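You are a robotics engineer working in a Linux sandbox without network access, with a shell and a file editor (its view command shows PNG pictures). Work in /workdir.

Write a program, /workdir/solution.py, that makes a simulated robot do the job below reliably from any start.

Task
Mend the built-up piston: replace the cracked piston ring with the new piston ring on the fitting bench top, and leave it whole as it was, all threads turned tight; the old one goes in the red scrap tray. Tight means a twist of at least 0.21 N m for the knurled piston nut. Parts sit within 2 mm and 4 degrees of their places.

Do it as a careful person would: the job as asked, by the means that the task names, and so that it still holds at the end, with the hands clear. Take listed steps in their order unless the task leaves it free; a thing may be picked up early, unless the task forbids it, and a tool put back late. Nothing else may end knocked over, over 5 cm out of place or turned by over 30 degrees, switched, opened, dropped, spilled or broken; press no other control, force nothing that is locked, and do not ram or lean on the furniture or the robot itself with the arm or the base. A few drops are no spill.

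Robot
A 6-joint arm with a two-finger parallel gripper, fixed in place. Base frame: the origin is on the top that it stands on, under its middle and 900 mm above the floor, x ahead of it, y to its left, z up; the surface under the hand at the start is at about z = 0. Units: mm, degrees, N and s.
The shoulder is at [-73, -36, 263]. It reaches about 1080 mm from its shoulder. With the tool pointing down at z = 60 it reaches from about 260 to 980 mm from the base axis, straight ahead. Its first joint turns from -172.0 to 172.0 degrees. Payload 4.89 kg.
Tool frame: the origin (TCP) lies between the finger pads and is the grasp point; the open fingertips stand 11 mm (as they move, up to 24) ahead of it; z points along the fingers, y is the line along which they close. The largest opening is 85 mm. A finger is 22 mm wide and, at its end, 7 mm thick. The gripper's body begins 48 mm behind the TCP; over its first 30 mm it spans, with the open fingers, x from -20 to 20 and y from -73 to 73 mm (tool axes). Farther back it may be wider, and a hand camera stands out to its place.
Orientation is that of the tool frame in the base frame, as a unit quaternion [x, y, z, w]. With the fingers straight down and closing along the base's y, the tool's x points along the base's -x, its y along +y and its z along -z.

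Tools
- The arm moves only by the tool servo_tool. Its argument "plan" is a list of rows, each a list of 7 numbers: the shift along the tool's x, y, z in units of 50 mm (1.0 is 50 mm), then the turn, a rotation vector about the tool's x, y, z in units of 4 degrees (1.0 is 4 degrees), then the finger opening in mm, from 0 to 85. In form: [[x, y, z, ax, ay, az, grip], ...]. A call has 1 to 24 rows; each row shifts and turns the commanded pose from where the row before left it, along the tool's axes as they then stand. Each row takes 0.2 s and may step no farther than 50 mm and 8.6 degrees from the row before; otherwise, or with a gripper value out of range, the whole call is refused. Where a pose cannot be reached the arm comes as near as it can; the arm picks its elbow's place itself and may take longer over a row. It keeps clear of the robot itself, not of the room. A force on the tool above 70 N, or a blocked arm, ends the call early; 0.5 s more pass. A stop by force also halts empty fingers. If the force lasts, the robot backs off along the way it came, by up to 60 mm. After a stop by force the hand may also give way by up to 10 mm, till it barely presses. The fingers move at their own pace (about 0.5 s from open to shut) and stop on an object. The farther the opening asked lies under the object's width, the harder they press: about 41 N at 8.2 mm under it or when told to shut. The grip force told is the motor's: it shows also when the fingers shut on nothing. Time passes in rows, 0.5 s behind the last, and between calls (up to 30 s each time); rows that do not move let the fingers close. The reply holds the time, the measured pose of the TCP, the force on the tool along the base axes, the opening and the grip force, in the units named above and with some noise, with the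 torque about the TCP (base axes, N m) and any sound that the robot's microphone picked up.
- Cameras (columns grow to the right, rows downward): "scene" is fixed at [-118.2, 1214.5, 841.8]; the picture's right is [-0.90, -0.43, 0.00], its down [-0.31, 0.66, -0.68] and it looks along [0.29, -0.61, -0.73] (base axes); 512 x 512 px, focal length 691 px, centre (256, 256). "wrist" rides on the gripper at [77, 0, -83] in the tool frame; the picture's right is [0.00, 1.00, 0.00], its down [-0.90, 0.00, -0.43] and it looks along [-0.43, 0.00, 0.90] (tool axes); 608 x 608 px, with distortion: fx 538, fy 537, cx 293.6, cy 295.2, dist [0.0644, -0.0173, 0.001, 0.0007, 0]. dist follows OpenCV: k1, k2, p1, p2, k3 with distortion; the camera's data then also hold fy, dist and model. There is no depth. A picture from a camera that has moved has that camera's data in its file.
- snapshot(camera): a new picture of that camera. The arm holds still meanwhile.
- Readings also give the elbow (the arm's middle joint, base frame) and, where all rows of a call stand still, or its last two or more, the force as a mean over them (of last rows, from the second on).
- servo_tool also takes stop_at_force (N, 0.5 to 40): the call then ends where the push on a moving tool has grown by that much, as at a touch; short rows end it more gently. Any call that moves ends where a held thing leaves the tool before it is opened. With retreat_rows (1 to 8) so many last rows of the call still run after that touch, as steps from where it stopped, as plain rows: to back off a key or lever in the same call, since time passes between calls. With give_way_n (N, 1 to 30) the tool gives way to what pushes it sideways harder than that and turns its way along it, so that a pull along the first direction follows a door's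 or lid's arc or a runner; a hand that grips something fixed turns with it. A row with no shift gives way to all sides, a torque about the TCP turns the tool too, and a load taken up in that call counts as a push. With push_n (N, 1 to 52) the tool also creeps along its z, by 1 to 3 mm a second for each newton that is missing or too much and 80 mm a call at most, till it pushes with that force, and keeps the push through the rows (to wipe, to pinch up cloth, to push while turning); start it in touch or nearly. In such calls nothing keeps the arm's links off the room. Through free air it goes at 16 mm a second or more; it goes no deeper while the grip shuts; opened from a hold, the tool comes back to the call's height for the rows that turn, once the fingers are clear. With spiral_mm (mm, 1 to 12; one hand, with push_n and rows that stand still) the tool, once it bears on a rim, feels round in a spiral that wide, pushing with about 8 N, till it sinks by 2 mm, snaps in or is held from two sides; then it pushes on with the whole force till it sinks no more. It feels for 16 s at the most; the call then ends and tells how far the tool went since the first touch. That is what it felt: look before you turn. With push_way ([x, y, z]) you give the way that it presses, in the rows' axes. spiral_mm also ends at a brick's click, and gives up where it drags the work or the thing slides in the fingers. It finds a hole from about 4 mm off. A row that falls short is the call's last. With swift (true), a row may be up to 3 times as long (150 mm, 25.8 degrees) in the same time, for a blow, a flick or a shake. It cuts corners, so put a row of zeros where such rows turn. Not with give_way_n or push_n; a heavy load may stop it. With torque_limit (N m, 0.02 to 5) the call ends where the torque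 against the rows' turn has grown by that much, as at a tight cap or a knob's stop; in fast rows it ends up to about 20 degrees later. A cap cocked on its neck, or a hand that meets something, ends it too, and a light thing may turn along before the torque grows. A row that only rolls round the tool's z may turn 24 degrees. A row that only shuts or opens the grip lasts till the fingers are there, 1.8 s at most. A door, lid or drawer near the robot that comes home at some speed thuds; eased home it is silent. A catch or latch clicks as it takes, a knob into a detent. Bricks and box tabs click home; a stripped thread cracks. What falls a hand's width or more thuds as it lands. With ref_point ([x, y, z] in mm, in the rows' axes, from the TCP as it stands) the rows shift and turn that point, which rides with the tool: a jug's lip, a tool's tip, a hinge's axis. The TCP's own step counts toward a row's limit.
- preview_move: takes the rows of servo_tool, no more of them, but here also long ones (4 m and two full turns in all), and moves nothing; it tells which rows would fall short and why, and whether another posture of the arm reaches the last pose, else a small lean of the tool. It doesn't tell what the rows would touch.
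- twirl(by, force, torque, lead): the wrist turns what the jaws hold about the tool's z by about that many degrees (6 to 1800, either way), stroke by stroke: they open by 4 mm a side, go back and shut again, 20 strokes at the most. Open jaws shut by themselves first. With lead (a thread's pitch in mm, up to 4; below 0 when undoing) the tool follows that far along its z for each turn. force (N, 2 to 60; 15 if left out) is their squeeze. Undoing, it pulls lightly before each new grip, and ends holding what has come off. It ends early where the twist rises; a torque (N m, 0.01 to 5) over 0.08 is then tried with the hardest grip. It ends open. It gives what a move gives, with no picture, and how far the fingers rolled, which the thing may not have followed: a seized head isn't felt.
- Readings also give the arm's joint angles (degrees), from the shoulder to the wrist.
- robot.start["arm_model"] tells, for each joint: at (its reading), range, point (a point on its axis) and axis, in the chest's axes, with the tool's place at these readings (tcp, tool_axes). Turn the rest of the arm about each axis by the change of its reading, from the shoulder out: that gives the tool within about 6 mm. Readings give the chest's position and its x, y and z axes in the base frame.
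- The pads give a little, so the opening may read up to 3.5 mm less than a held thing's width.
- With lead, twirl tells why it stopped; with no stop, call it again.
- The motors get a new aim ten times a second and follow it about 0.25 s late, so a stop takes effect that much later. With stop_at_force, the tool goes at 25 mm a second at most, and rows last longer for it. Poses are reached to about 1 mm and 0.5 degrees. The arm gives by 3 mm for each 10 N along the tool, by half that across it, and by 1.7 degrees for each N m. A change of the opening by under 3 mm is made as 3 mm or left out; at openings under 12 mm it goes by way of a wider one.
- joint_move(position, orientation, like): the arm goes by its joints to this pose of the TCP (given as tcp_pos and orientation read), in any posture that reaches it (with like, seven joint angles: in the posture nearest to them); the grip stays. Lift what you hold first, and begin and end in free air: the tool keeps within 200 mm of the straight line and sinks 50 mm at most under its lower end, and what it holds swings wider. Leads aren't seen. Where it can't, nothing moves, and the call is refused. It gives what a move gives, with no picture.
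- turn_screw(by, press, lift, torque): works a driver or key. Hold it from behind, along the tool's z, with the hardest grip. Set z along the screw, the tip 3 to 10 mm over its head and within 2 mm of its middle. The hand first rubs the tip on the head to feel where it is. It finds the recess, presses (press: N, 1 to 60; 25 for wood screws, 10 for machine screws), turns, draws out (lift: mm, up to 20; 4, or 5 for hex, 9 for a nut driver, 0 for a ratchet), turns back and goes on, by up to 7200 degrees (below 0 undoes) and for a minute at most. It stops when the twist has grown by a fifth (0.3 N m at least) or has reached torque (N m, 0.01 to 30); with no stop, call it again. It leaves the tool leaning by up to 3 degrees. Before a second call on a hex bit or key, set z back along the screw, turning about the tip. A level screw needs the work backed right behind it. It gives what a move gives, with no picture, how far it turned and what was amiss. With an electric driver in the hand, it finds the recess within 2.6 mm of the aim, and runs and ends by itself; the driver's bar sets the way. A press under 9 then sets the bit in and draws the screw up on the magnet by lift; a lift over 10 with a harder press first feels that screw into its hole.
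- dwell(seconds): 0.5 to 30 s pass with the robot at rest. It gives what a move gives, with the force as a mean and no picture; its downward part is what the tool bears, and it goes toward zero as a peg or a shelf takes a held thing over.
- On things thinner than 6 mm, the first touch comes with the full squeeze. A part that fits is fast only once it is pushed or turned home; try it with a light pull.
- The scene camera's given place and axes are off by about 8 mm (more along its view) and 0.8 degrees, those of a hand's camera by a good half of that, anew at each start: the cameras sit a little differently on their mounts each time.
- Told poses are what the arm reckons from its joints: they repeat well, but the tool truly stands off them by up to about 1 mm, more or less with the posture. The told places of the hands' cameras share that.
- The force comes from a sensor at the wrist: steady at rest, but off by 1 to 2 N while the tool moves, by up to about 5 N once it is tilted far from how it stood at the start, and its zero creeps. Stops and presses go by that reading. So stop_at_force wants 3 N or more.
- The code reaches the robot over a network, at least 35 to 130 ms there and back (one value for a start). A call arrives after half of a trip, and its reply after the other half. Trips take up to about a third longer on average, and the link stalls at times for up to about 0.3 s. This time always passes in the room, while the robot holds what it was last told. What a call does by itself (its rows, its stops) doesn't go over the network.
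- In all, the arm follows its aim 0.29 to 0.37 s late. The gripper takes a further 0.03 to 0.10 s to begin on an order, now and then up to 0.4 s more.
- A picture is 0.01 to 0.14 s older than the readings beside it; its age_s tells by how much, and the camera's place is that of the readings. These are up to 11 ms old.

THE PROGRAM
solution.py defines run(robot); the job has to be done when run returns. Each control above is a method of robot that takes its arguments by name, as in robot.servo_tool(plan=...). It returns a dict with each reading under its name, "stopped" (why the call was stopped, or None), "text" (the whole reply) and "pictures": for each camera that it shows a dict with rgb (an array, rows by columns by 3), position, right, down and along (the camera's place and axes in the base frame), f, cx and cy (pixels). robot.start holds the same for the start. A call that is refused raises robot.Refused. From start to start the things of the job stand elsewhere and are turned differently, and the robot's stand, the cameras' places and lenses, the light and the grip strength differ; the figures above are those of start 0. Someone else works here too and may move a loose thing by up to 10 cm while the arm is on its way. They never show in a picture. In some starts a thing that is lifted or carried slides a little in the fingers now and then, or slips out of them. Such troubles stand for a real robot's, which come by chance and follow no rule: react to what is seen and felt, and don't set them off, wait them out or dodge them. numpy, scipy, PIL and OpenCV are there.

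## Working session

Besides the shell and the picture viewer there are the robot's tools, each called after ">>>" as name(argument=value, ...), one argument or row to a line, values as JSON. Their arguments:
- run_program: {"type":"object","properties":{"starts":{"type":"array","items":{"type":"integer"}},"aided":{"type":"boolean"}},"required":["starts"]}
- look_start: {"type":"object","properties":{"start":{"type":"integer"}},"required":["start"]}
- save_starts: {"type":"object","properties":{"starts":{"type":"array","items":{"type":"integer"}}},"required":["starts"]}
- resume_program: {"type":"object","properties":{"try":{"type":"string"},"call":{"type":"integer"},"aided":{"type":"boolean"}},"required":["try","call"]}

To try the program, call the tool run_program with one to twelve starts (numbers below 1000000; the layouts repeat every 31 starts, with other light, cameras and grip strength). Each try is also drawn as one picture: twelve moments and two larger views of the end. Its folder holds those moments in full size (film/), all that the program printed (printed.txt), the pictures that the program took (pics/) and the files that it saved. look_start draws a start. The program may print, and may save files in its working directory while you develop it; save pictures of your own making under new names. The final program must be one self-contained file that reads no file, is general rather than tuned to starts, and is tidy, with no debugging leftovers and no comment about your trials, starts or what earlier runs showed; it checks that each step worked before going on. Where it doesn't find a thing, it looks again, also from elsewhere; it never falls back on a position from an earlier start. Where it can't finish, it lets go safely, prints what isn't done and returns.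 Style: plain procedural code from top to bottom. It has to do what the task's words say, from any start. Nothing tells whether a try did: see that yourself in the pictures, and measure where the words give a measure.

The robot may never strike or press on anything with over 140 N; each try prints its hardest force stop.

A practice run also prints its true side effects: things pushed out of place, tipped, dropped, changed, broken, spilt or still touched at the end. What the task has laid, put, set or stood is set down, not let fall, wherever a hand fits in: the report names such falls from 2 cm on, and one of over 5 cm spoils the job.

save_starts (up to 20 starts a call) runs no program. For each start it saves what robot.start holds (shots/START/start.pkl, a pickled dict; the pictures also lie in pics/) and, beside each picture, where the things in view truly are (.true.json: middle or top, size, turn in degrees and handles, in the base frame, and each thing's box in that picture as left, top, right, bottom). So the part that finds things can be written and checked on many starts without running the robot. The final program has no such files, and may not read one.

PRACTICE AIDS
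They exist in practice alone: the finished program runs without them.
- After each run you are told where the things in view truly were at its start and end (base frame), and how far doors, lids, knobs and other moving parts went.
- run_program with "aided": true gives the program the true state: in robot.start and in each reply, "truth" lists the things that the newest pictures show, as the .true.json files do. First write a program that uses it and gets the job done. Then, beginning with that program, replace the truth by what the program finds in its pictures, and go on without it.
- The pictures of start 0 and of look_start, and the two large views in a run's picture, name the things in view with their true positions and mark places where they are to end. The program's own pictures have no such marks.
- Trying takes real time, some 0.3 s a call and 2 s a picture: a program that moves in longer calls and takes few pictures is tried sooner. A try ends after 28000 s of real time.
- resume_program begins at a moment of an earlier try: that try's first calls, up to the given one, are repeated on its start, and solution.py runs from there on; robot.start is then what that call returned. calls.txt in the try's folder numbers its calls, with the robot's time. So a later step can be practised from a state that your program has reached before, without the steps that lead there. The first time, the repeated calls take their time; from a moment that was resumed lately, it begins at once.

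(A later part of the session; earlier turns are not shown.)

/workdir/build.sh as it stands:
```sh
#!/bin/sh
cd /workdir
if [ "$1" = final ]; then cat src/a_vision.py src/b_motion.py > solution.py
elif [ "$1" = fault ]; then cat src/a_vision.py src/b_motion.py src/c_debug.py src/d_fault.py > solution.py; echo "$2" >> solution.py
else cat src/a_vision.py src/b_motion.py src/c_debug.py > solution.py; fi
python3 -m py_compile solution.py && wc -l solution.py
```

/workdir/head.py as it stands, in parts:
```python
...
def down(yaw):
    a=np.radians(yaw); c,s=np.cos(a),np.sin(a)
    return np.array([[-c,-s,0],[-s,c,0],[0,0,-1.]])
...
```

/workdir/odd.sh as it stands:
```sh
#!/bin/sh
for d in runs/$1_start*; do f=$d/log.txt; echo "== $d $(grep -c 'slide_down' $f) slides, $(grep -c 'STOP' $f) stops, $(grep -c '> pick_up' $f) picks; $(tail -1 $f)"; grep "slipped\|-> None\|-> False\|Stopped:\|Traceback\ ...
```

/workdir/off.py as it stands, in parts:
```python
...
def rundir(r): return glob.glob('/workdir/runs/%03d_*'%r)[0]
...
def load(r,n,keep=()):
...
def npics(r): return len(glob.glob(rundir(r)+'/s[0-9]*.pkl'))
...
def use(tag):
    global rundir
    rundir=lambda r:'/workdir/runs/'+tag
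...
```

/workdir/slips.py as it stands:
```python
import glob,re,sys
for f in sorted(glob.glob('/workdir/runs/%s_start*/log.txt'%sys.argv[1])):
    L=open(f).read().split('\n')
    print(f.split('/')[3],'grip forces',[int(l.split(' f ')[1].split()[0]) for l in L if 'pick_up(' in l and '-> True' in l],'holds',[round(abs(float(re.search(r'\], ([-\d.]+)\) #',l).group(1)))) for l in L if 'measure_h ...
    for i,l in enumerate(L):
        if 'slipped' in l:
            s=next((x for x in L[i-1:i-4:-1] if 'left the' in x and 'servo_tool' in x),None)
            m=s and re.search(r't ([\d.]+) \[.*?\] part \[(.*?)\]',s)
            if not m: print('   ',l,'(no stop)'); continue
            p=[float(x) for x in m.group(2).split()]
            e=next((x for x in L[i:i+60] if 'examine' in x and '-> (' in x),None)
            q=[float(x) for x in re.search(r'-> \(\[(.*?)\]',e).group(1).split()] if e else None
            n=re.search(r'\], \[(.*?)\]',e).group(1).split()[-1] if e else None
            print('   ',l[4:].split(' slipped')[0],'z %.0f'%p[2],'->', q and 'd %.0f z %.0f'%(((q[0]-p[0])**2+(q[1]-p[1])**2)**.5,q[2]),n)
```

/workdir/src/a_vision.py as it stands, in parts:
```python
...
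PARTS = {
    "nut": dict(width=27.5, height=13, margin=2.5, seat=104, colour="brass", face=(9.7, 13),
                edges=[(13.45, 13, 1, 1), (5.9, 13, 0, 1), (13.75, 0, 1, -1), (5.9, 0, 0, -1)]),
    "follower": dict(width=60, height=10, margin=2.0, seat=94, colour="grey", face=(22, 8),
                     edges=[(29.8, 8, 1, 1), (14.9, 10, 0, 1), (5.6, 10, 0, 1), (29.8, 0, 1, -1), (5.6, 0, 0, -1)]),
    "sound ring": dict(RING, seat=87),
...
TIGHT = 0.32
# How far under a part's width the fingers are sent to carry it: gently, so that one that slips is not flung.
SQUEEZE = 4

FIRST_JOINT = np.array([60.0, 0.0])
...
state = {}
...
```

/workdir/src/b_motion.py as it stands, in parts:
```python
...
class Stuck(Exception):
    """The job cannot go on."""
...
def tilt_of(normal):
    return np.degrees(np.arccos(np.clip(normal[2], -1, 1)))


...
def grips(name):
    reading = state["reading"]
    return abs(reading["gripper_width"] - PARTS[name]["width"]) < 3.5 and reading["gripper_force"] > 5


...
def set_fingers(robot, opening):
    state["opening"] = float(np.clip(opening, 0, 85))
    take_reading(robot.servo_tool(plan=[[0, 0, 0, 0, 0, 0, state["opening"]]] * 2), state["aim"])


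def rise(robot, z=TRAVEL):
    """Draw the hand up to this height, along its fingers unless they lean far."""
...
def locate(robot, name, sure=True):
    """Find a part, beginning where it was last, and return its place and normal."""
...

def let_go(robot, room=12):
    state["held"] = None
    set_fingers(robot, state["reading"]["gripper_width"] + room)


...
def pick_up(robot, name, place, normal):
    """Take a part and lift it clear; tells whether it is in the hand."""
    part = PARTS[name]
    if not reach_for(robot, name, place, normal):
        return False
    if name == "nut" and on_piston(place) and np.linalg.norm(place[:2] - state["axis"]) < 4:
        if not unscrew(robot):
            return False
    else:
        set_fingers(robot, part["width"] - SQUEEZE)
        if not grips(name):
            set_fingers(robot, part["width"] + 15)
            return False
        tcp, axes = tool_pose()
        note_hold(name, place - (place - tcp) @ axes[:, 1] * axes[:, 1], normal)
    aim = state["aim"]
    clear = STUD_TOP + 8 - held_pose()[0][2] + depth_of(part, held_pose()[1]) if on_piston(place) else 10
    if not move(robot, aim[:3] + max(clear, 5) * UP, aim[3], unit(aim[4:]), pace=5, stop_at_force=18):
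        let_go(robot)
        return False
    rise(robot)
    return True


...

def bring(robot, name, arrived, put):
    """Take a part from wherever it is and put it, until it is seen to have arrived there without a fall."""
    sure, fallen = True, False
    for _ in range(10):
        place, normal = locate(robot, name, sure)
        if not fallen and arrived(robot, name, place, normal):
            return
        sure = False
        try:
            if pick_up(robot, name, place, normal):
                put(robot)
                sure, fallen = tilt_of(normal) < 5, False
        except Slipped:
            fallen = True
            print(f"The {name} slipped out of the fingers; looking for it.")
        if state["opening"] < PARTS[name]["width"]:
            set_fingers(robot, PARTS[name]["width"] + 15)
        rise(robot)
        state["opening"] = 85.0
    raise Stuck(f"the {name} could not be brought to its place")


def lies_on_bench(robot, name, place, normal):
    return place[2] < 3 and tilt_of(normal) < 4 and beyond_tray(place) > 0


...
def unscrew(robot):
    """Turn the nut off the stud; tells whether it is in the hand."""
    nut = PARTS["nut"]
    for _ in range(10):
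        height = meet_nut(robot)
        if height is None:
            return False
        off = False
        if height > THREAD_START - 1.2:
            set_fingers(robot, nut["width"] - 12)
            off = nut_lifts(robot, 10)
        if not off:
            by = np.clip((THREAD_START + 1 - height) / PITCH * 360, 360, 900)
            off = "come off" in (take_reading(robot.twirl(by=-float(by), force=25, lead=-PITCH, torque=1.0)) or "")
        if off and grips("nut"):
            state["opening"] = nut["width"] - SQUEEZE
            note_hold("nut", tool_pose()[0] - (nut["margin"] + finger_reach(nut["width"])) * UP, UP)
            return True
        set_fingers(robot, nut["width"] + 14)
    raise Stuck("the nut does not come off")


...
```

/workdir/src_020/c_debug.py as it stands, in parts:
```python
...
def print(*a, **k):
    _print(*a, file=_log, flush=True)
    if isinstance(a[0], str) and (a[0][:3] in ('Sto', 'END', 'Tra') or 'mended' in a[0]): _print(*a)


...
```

```bash
cd /workdir && grep -B9 -A9 "spacer slipped" runs/025_start103/log.txt | sed 's/  */ /g; s/\[ /[/g' | cut -c1-200; echo; grep -B3 -A1 "nut slipped" runs/025_start103/log.txt runs/025_start106/log.txt -h | sed 's/  */ /g; s/\[ /[/g' | cut -c1-170; grep "slide_down" -h runs/025_start*/log.txt | awk '{print $(NF-3), $(NF-1)}' | sort | tr '\n' ';' | sed 's/)//g'
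```

```text
 examine(sound ring [93.6 583.49 0. ] False) -> ([92.85 582.55 -0. ], [0. 0. 1.]) #34
> bring(spacer) t=506 call=133
 search_pose() -> (0.85, [93.86 720.47 77.25], [0. -0. 1.]) #35
 examine(spacer [93.87 720.47 77. ] False) -> ([93.86 720.47 77.25], [0. -0. 1.]) #35
 > pick_up(spacer [93.86 720.47 77.25] [0. -0. 1.]) t=510 call=135
 best_approach() -> (76.68, 0) #35
 pick_up(spacer [93.86 720.47 77.25] [0. -0. 1.]) -> True w 58.4 f 13 #35
 > put_on_bench() t=521 call=140
 free_spot(spacer) -> [129.87 852.47 0. ] #35
The spacer slipped out of the fingers; looking for it.
 level_on_bench(spacer [108.43 862.35 -0. ]) -> (0.85, [108.58 862.5 -0. ], [0. 0. 1.]) #39
 search_pose() -> (0.84, [108.49 862.52 -0.19], [0.01 0.01 1. ]) #39
 examine(spacer [108.43 862.35 -0. ] True) -> ([108.58 862.5 -0. ], [0. 0. 1.]) #39
 > pick_up(spacer [108.58 862.5 -0. ] [0. 0. 1.]) t=534 call=150
 best_approach() -> (29.92, 0) #39
 pick_up(spacer [108.58 862.5 -0. ] [0. 0. 1.]) -> True w 58.1 f 12 #39
 > put_on_bench() t=556 call=157
 free_spot(spacer) -> [129.87 852.47 0. ] #39
 search_pose() -> (0.80, [130.62 852.41 133.18], [0. -0.01 1. ]) #40

 > put_on_bench() t=303 call=49
 free_spot(nut) -> [201.87 804.47 0. ] #16
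 . servo_tool {} t 307.9 [198.5, 801.9, 153.6] part [198.35 801.87 127. ] F [-1.2, 0.2, 0.9] Tz 0.01 w 23.8 0.0 j7 -4.4 STOP20: the held thing left the tool; the com ['he
The nut slipped out of the fingers; looking for it.
 level_on_bench(nut [187.62 795.37 -0. ]) -> (0.90, [187.83 795.31 -0. ], [0. 0. 1.]) #20
--
 > pick_up(nut [187.83 795.31 -0. ] [0. 0. 1.]) t=320 call=59
 best_approach() -> (95.36, 0) #20
 . servo_tool {} t 350.3 [188.0, 795.1, 154.8] part [187.97 794.95 127.9 ] F [-0.5, 0.4, 0.2] Tz 0.01 w 24.1 0.1 j7 -24.1 STOP6: the held thing left the tool; the comm 
The nut slipped out of the fingers; looking for it.
 level_on_bench(nut [157.97 774.95 0. ]) -> (0.26, [159.75 772.62 -0. ], [0. 0. 1.]) #24
--
 pick_up(nut [144.64 430.15 -0. ] [0. 0. 1.]) -> True w 27.6 f 21 #44
 > put_on_piston() t=579 call=202
 . servo_tool {} t 580.7 [145.7, 540.2, 154.8] part [145.81 540.46 127.8 ] F [-0.2, -0.2, 0.5] Tz -0.01 w 24.0 0.1 j7 0.2 STOP4: the held thing left the tool; the comm ['
The nut slipped out of the fingers; looking for it.
 search_pose() -> (0.11, [145.4 568.47 102.74], [-0. -0. 1.]) #47
113.20 113.10;113.20 113.10;113.20 113.20;113.20 113.20;113.20 113.30;113.20 113.30;113.20 113.34;113.20 113.40;70 69.60;70 69.68;70 69.70;70 69.70;70 69.90;70 70.00;70 70.10;70 70.10;77 76.60;77 76.70;77 76.70;77 76.80;77 76.80;77 76.80;77 76.89;77 77.00;87 86.50;87 86.60;87 86.90;87 86.90;87 87.00;87 87.10;87 87.10;87 87.10;94 93.91;94 94.10;94 94.10;94 94.30;94 94.78;94 94.80;94 94.91;94 95.30;94 95.50;
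```

```bash
cd /workdir && python3 - <<'EOF'
def sub(p,pairs):
    s=open(p).read()
    for a,b in pairs:
        assert s.count(a)==1,a
        s=s.replace(a,b)
    open(p,'w').write(s)
sub('src/a_vision.py',[('''# How far under a part's width the fingers are sent to carry it: gently, so that one that slips is not flung.
SQUEEZE = 4
''','')])
sub('src/b_motion.py',[
('''        set_fingers(robot, part["width"] - SQUEEZE)
        if not grips(name):''','''        if not grip_gently(robot, name):'''),
('''        if off and grips("nut"):
            state["opening"] = nut["width"] - SQUEEZE
''','''        if off and grips("nut") and grip_gently(robot, "nut"):
'''),
('''reading["gripper_force"] > 5''','''reading["gripper_force"] > 3'''),
('''def let_go(robot, room=12):''','''def grip_gently(robot, name):
    """Close on a part just hard enough to carry it, so that it is not flung if it slips; tells whether it is held."""
    set_fingers(robot, PARTS[name]["width"] - 4)
    if state["reading"]["gripper_force"] < 10:
        set_fingers(robot, PARTS[name]["width"] - 7.2)
    return grips(name)


def let_go(robot, room=12):'''),
])
sub('src/c_debug.py',[('''elif r['stopped'] or name == 'twirl\'''','''elif r['stopped'] or (state['held'] and r['gripper_force'] < 8) or name == 'twirl\'''')])
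EOF
./build.sh fault "SALT=9; MODE='piston'; SPAN=(8,45); WHICH=['nut','sound ring','spacer','cracked ring','new ring']; WHEN=('put_on_piston','put_in_tray')"
```

```text
1299 solution.py
```

>>> run_program(
  starts=[21,23,27,103],
  aided=true,
)

```text
start 21: the program ran to its end; ended at 1345 s after 479 calls; force stops 0; side effects: none; picture: runs/026_start21/film.png
truly, at the start (base frame, mm): piston ring middle [149.0, 513.0, 4.0], turned 174.0 degrees; bronze spacer ring middle [144.0, 670.0, 82.0], turned 90.0 degrees; piston ring middle [144.0, 670.0, 90.0], turned 90.0 degrees; piston follower middle [144.0, 670.0, 99.0], turned 90.0 degrees; knurled piston nut middle [144.0, 670.0, 110.0], turned 90.0 degrees; cracked piston ring middle [144.0, 670.0, 74.0], turned 90.0 degrees
truly, at the end (base frame, mm): piston ring middle [144.0, 670.0, 73.0], turned 126.0 degrees; bronze spacer ring middle [143.0, 669.0, 82.0], turned 179.0 degrees; piston ring middle [144.0, 670.0, 90.0], turned 104.0 degrees; piston follower middle [144.0, 670.0, 99.0], turned 89.0 degrees; knurled piston nut middle [144.0, 670.0, 110.0], turned 166.0 degrees; cracked piston ring middle [234.0, 835.0, 8.0], turned -152.0 degrees; scrap tray top [234.0, 837.0, 4.0], turned 55.0 degrees; red scrap tray middle [234.0, 837.0, 13.0], turned 55.0 degrees; ink pad middle [-136.0, 640.0, 8.0], turned 90.0 degrees; rubber stamp middle [-136.0, 770.0, 39.0], turned 90.0 degrees; second fitting bench drawer middle [132.0, 773.0, -122.0], slid to 0.0 (shut 0.0, open 445.0); job card middle [-136.0, 470.0, 0.0], turned 96.0 degrees
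truly, parts that move: second fitting bench drawer slides from 0 (shut) to 445 (open) mm: 0 at the start, 0 to 0 on the way, 0 at the end; left fitting bench drawer slides from 0 (shut) to 445 (open) mm: 0 at the start, 0 to 0 on the way, 0 at the end
The piston is mended; its nut bore a twist of 0.44 N m.
END t 1344.6 calls 479 pics 107 cpu 322.603007793

start 23: the program ran to its end; ended at 1194 s after 446 calls; force stops 0; side effects: none; picture: runs/026_start23/film.png
truly, at the start (base frame, mm): piston ring middle [10.0, 523.0, 4.0], turned 50.0 degrees; bronze spacer ring middle [94.0, 670.0, 82.0], turned 90.0 degrees; piston ring middle [94.0, 670.0, 90.0], turned 90.0 degrees; piston follower middle [94.0, 670.0, 99.0], turned 90.0 degrees; knurled piston nut middle [94.0, 670.0, 110.0], turned 90.0 degrees; cracked piston ring middle [94.0, 670.0, 74.0], turned 90.0 degrees; scrap tray top [20.0, 839.0, 4.0], turned 77.0 degrees
truly, at the end (base frame, mm): piston ring middle [95.0, 670.0, 73.0], turned 112.0 degrees; bronze spacer ring middle [94.0, 669.0, 82.0], turned -2.0 degrees; piston ring middle [94.0, 669.0, 90.0], turned 36.0 degrees; piston follower middle [94.0, 670.0, 99.0], turned 85.0 degrees; knurled piston nut middle [94.0, 670.0, 110.0], turned 105.0 degrees; cracked piston ring middle [21.0, 837.0, 8.0], turned -176.0 degrees; scrap tray top [20.0, 839.0, 4.0], turned 77.0 degrees; red scrap tray middle [20.0, 839.0, 13.0], turned 77.0 degrees; ink pad middle [-186.0, 640.0, 8.0], turned 90.0 degrees; rubber stamp middle [-186.0, 770.0, 39.0], turned 90.0 degrees; job card middle [-186.0, 470.0, 0.0], turned 96.0 degrees
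The piston is mended; its nut bore a twist of 0.33 N m.
END t 1194.0 calls 446 pics 99 cpu 296.928253875

start 27: the program ran to its end; ended at 655 s after 207 calls; force stops 0; side effects: ring cracked was dropped, not set down; picture: runs/026_start27/film.png
truly, at the start (base frame, mm): piston ring middle [269.0, 584.0, 3.0], turned -78.0 degrees; bronze spacer ring middle [144.0, 570.0, 82.0], turned 90.0 degrees; piston ring middle [144.0, 570.0, 90.0], turned 90.0 degrees; piston follower middle [144.0, 570.0, 99.0], turned 90.0 degrees; knurled piston nut middle [144.0, 570.0, 110.0], turned 90.0 degrees; cracked piston ring middle [144.0, 570.0, 73.0], turned 90.0 degrees; scrap tray top [77.0, 701.0, 4.0], turned 101.0 degrees; ear defenders middle [-296.0, 390.0, 418.0], turned -90.0 degrees; ink pad middle [-136.0, 540.0, 8.0], turned 90.0 degrees; job card middle [-136.0, 370.0, 0.0], turned 96.0 degrees; flat screwdriver middle [-308.0, 111.0, 404.0], turned 142.0 degrees; rubber stamp middle [-136.0, 670.0, 39.0], turned 90.0 degrees
truly, at the end (base frame, mm): piston ring middle [269.0, 584.0, 3.0], turned -78.0 degrees; bronze spacer ring middle [66.0, 432.0, 5.0], turned 78.0 degrees; piston ring middle [223.0, 690.0, 3.0], turned 128.0 degrees; piston follower middle [180.0, 438.0, 5.0], turned 79.0 degrees; knurled piston nut middle [17.0, 516.0, 6.0], turned 104.0 degrees; cracked piston ring middle [-289.0, 518.0, 3.0], turned 155.0 degrees; scrap tray top [77.0, 701.0, 4.0], turned 101.0 degrees; job card middle [-136.0, 370.0, 0.0], turned 96.0 degrees; ink pad middle [-136.0, 540.0, 8.0], turned 90.0 degrees; red scrap tray middle [77.0, 701.0, 13.0], turned 101.0 degrees; ear defenders middle [-296.0, 390.0, 418.0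], turned -90.0 degrees; rubber stamp middle [-136.0, 670.0, 39.0], turned 90.0 degrees; steel parts dish middle [-176.0, 200.0, 21.0], turned 90.0 degrees
truly, parts that move: left fitting bench drawer slides from 0 (shut) to 445 (open) mm: 0 at the start, 0 to 0 on the way, 0 at the end
Stopped: the cracked ring was not found. Not done: scrap the cracked ring; fit the new ring; fit the spacer; fit the sound ring; fit the follower; fit and tighten the nut.
END t 655.0 calls 207 pics 64 cpu 199.033522749

start 103: the program ran to its end; ended at 824 s after 295 calls; force stops 0; side effects: ring upper on the floor; picture: runs/026_start103/film.png
truly, at the start (base frame, mm): piston ring middle [196.0, 676.0, 4.0], turned 1.0 degrees; bronze spacer ring middle [94.0, 720.0, 82.0], turned 90.0 degrees; piston ring middle [94.0, 720.0, 90.0], turned 90.0 degrees; piston follower middle [94.0, 720.0, 99.0], turned 90.0 degrees; knurled piston nut middle [94.0, 720.0, 110.0], turned 90.0 degrees; cracked piston ring middle [94.0, 720.0, 74.0], turned 90.0 degrees; scrap tray top [-2.0, 890.0, 4.0], turned 97.0 degrees; ear defenders middle [-346.0, 540.0, 418.0], turned -90.0 degrees; ink pad middle [-186.0, 690.0, 8.0], turned 90.0 degrees; pipe wrench middle [-353.0, 820.0, 341.0], turned 19.0 degrees; job card middle [-186.0, 520.0, 0.0], turned 96.0 degrees; rubber stamp middle [-186.0, 820.0, 39.0], turned 90.0 degrees; red scrap tray middle [-2.0, 890.0, 13.0], turned 97.0 degrees
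truly, at the end (base frame, mm): piston ring middle [94.0, 720.0, 74.0], turned -5.0 degrees; bronze spacer ring middle [93.0, 719.0, 82.0], turned 138.0 degrees; piston follower middle [-33.0, 666.0, 5.0], turned 97.0 degrees; knurled piston nut middle [202.0, 805.0, 7.0], turned 102.0 degrees; cracked piston ring middle [-2.0, 891.0, 8.0], turned 83.0 degrees; scrap tray top [-2.0, 890.0, 4.0], turned 97.0 degrees; red scrap tray middle [-2.0, 890.0, 13.0], turned 97.0 degrees; ink pad middle [-186.0, 690.0, 8.0], turned 90.0 degrees; rubber stamp middle [-186.0, 820.0, 39.0], turned 90.0 degrees; second fitting bench drawer middle [82.0, 823.0, -122.0], slid to 0.0 (shut 0.0, open 445.0); job card middle [-186.0, 520.0, 0.0], turned 96.0 degrees
truly, parts that move: second fitting bench drawer slides from 0 (shut) to 445 (open) mm: 0 at the start, 0 to 0 on the way, 0 at the end; left fitting bench drawer slides from 0 (shut) to 445 (open) mm: 0 at the start, 0 to 0 on the way, 0 at the end
Stopped: the sound ring was not found. Not done: fit the sound ring; fit the follower; fit and tighten the nut.
END t 824.1 calls 295 pics 78 cpu 216.389395239
```

```bash
cd /workdir; python3 slips.py 026 | grep -v "no stop"; grep -h DROP runs/026_start*/log.txt | cut -c1-90; ./odd.sh 026 12 | grep -v "slipped\|examine"; grep -A14 "> tighten" runs/026_start21/log.txt | tail -5 | sed 's/  */ /g' | cut -c1-140
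```

```text
026_start103 grip forces [15, 12, 13, 13, 11, 16, 14, 14, 14, 11, 13, 12] holds [1, 0, 1, 0, 3, 13, 13, 0, 7]
    follower z 132 -> d 0 z 94 1.
026_start21 grip forces [17, 12, 13, 12, 13, 12, 13, 11, 12, 12, 12, 10, 13, 14, 15, 15, 15, 15, 16, 13] holds [0, 0, 0, 0, 0, 0, 0, 0, 0, 128, 128, 66, 0, 177, 141, 66, 0]
026_start23 grip forces [22, 17, 17, 17, 16, 16, 17, 17, 16, 17, 17, 16, 16, 17, 21, 21] holds [0, 0, 0, 0, 0, 3, 1, 0, 0, 0, 0]
    follower z 131 -> d 0 z 94 1.
    follower z 134 -> d 0 z -0 1.
    nut z 94 -> d 34 z -0 1.
026_start27 grip forces [27, 22, 20, 22, 20, 20] holds [0, 0, 0, 0]
    spacer z 133 -> d 42 z -0 1.
DROP cracked ring put_in_tray r 17 [([8, 10, 88], 42)]
DROP new ring put_on_piston r 39 [([-53, -18, 9], 170), ([-1, -139, 4], 0)]
DROP spacer put_on_piston r 40 [([-60, 13, 9], 171)]
DROP sound ring put_on_piston r 26 [([0, 0, 74], 180), ([-387, 1233, -896], 0)]
DROP cracked ring put_in_tray r 30 [([-68, 134, 4], 0)]
DROP new ring put_on_piston r 24 [([177, 11, 9], 11), ([115, -77, 4], 0)]
DROP spacer put_on_piston r 9 [([-11, 4, 90], 39)]
DROP sound ring put_on_piston r 19 [([1, 1, 74], 0), ([9, 13, 89], 35)]
DROP nut put_on_piston r 31 [([79, -59, 13], 90)]
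DROP cracked ring put_in_tray r 22 [([12, 5, 88], 41)]
DROP new ring put_on_piston r 19 [([13, 1, 89], 41), ([-132, 30, 4], 0)]
DROP spacer put_on_piston r 20 [([-12, 4, 90], 39)]
DROP sound ring put_on_piston r 30 [([1, 0, 74], 0), ([154, 6, 4], 180)]
DROP nut put_on_piston r 43 [([142, 196, 13], 90)]
DROP cracked ring put_in_tray r 27 [([-433, -53, 3], 180)]
== runs/026_start103 2 slides, 9 stops, 13 picks; END t 824.1 calls 295 pics 78 cpu 216.389395239
Stopped: the sound ring was not found. Not done: fit the sound ring; fit the follower; fit and tighten the nut
== runs/026_start21 6 slides, 15 stops, 20 picks; END t 1344.6 calls 479 pics 107 cpu 322.603007793
 start_thread() -> False #100
 start_thread() -> False #102
== runs/026_start23 5 slides, 14 stops, 18 picks; END t 1194.0 calls 446 pics 99 cpu 296.928253875
== runs/026_start27 0 slides, 5 stops, 7 picks; END t 655.0 calls 207 pics 64 cpu 199.033522749
 pick_up(spacer [ 83.77 471.52 -0. ] [0. 0. 1.]) -> False w 74.4 f 0 #28
Stopped: the cracked ring was not found. Not done: scrap the cracked ring; fit the new ring; fit the spacer; f
 meet_nut() -> 103.04 #106
 screw_on() -> 0.44 #106
The piston is mended; its nut bore a twist of 0.44 N m.
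> withdraw() t=1341 call=477
END t 1344.6 calls 479 pics 107 cpu 322.603007793
```

```bash
cd /workdir && sed -n '/screw_on() t/,$p' runs/026_start21/log.txt | tail -34 | grep -v "search_pose" | sed 's/  */ /g; s/\[ /[/g; s/part None//' | cut -c1-175
```

```text
 . servo_tool {'push_n': 4, 'torque_limit': 0.2} t 1157.6 [144.7, 670.2, 138.4]  F [3.8, 3.5, 2.3] Tz 0.03 w 26.5 37.9 j7 49.8 
 . servo_tool {'push_n': 4, 'torque_limit': 0.2} t 1160.3 [144.1, 668.8, 138.1]  F [2.1, -2.4, 4.6] Tz 0.04 w 26.5 38.2 j7 149.9 
 nut_lifts(5) -> True #100
 start_thread() -> False #100
 meet_nut() -> 111.05 #101
 > start_thread() t=1167 call=444
 meet_nut() -> 110.80 #102
 . servo_tool {'push_n': 4, 'torque_limit': 0.2} t 1183.2 [143.0, 671.1, 137.8]  F [-0.5, 6.5, 2.4] Tz 0.02 w 27.6 37.5 j7 -50.4 
 . servo_tool {'push_n': 4, 'torque_limit': 0.2} t 1185.9 [145.1, 670.3, 137.5]  F [3.4, 3.2, 2.9] Tz 0.04 w 27.6 37.8 j7 49.8 
 . servo_tool {'push_n': 4, 'torque_limit': 0.2} t 1188.7 [144.0, 668.4, 136.9]  F [1.0, -2.4, 3.5] Tz 0.04 w 27.6 38.1 j7 149.9 
 nut_lifts(5) -> True #102
 start_thread() -> False #102
 meet_nut() -> 109.79 #103
 . twirl {'by': 1800, 'force': 20, 'lead': 1.5} t 1254.4 [143.4, 668.4, 134.9]  F [-0.3, 0.2, -0.9] Tz 0.01 w 41.6 0.1 j7 150.7 ['fingers rolled: 900.0']
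 meet_nut() -> 106.40 #104
 . twirl {'by': 1800, 'force': 20, 'lead': 1.5} t 1322.4 [144.3, 670.1, 129.4]  F [0.4, -0.7, -0.6] Tz 0.0 w 42.1 0.2 j7 41.7 it turns too hard, or the strokes slip, at ab ['f
 > tighten() t=1324 call=464
 meet_nut() -> 104.22 #105
 . servo_tool {} t 1333.7 [143.6, 669.9, 131.7]  F [2.1, 2.0, -0.3] Tz 0.05 w 27.1 37.3 j7 -60.4 
 . servo_tool {} t 1335.0 [143.6, 669.8, 131.7]  F [1.7, 2.9, 0.5] Tz 0.46 w 27.1 37.7 j7 -58.2 
 . servo_tool {} t 1336.2 [143.6, 669.8, 131.6]  F [1.3, 3.0, 1.0] Tz 0.44 w 27.1 38.3 j7 -56.0 
 . servo_tool {} t 1337.4 [143.6, 669.8, 131.6]  F [1.4, 3.2, 1.4] Tz 0.42 w 27.1 37.9 j7 -54.1 
 tighten() -> 0.44 #105
 meet_nut() -> 103.04 #106
 screw_on() -> 0.44 #106
The piston is mended; its nut bore a twist of 0.44 N m.
> withdraw() t=1341 call=477
END t 1344.6 calls 479 pics 107 cpu 322.603007793
```

```bash
cd /workdir && python3 - <<'EOF'
exec(open('/workdir/off.py').read())
use('026_start21')
for n in range(86,npics(0)):
    s=pickle.load(open(f'{rundir(0)}/s{n:03d}.pkl','rb'))
    t=[(x['centre'],x['tilt'],x['foot_top_z'],x['yaw']) for x in s.get('truth') or [] if 'knurled' in x['name']]
    print(n,t)
EOF
sed -n '/screw_on() t/,$p' runs/026_start21/log.txt | grep "slide_down\|start_thread\|push_n\|meet_nut\|nut_lifts\|stop_at_force': 4} t 11" | head -14 | sed 's/  */ /g; s/\[ /[/g; s/part None//' | cut -c1-175
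```

```text
86 [([144.0, 670.0, 147.0], 52, [129.0, 164.0], -137.0)]
87 [([35.0, 754.0, 146.0], 52, [128.0, 164.0], -127.0)]
88 [([36.0, 756.0, 146.0], 114, [127.0, 164.0], -62.0)]
89 []
90 []
91 []
92 [([144.0, 670.0, 134.0], 180, [128.0, 141.0], -101.0)]
93 [([36.0, 754.0, 133.0], 179, [127.0, 140.0], -91.0)]
94 [([34.0, 746.0, 140.0], 142, [125.0, 156.0], -81.0)]
95 [([35.0, 753.0, 144.0], 66, [125.0, 162.0], -141.0)]
96 [([35.0, 751.0, 7.0], 0, [0.0, 13.0], -128.0)]
97 [([143.0, 670.0, 134.0], 0, [127.0, 140.0], -138.0)]
98 [([144.0, 670.0, 119.0], 0, [113.0, 126.0], -139.0)]
99 [([144.0, 670.0, 119.0], 0, [113.0, 126.0], -139.0)]
100 [([144.0, 670.0, 119.0], 0, [113.0, 126.0], -139.0)]
101 [([144.0, 670.0, 118.0], 0, [112.0, 125.0], -79.0)]
102 [([144.0, 670.0, 118.0], 0, [112.0, 125.0], -79.0)]
103 [([144.0, 670.0, 117.0], 0, [110.0, 123.0], -18.0)]
104 [([144.0, 670.0, 113.0], 0, [107.0, 120.0], 164.0)]
105 [([144.0, 670.0, 110.0], 0, [104.0, 117.0], 172.0)]
106 [([144.0, 670.0, 110.0], 0, [104.0, 117.0], 166.0)]
 slide_down([143.29 669.25] 71.52 119.00 113.20) -> 109.50 #92
 . servo_tool {'stop_at_force': 4} t 1105.8 [31.8, 738.6, 30.4] part [34.49 750. 5.62] F [0.2, 0.7, -1.6] Tz 0.06 w 28.1 15.2 j7 7.9 STOP6 changed by as much as was asked; the
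 slide_down([143.11 669.12] 71.52 119.00 113.20) -> 113.20 #97
 meet_nut() -> 112.44 #99
 > start_thread() t=1143 call=431
 meet_nut() -> 112.34 #100
 . servo_tool {'push_n': 4, 'torque_limit': 0.2} t 1154.9 [143.1, 670.9, 138.9]  F [-0.3, 6.3, 2.6] Tz 0.03 w 26.5 37.4 j7 -49.9 
 . servo_tool {'push_n': 4, 'torque_limit': 0.2} t 1157.6 [144.7, 670.2, 138.4]  F [3.8, 3.5, 2.3] Tz 0.03 w 26.5 37.9 j7 49.8 
 . servo_tool {'push_n': 4, 'torque_limit': 0.2} t 1160.3 [144.1, 668.8, 138.1]  F [2.1, -2.4, 4.6] Tz 0.04 w 26.5 38.2 j7 149.9 
 nut_lifts(5) -> True #100
 start_thread() -> False #100
 meet_nut() -> 111.05 #101
 > start_thread() t=1167 call=444
 meet_nut() -> 110.80 #102
```

```bash
cd /workdir && python3 - <<'EOF'
p='src/b_motion.py'; s=open(p).read()
a=s.index('def bring('); b=s.index('def lies_on_bench')
s=s[:a]+'''def bring(robot, name, arrived, put):
    """Take a part from wherever it is and put it, until it is seen to have arrived.

    A part that merely fell into its place is taken up again and set down.
    """
    sure, laid = True, True
    for _ in range(10):
        place, normal = locate(robot, name, sure)
        if laid and arrived(robot, name, place, normal):
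            return
        sure, laid = False, False
        try:
            if pick_up(robot, name, place, normal):
                put(robot)
                sure, laid = tilt_of(normal) < 5, True
        except Slipped:
            print(f"The {name} slipped out of the fingers; looking for it.")
        if state["opening"] < PARTS[name]["width"]:
            set_fingers(robot, PARTS[name]["width"] + 15)
        rise(robot)
        state["opening"] = 85.0
    raise Stuck(f"the {name} could not be brought to its place")


'''+s[b:]
open(p,'w').write(s)
EOF
./build.sh final; awk 'length>120{print FILENAME": "FNR": "length}' solution.py; mkdir -p src_027 && cp src/* solution.py src_027/; md5sum solution.py; python3 -c "print([n%31 for n in (1013,1047,1081,1115,1149,1183,1217,1251,1285,1319,1353,1387)])"
```

```text
1190 solution.py
4211d378c0e5ab3333ed00b94e632185  solution.py
[21, 24, 27, 30, 2, 5, 8, 11, 14, 17, 20, 23]
```

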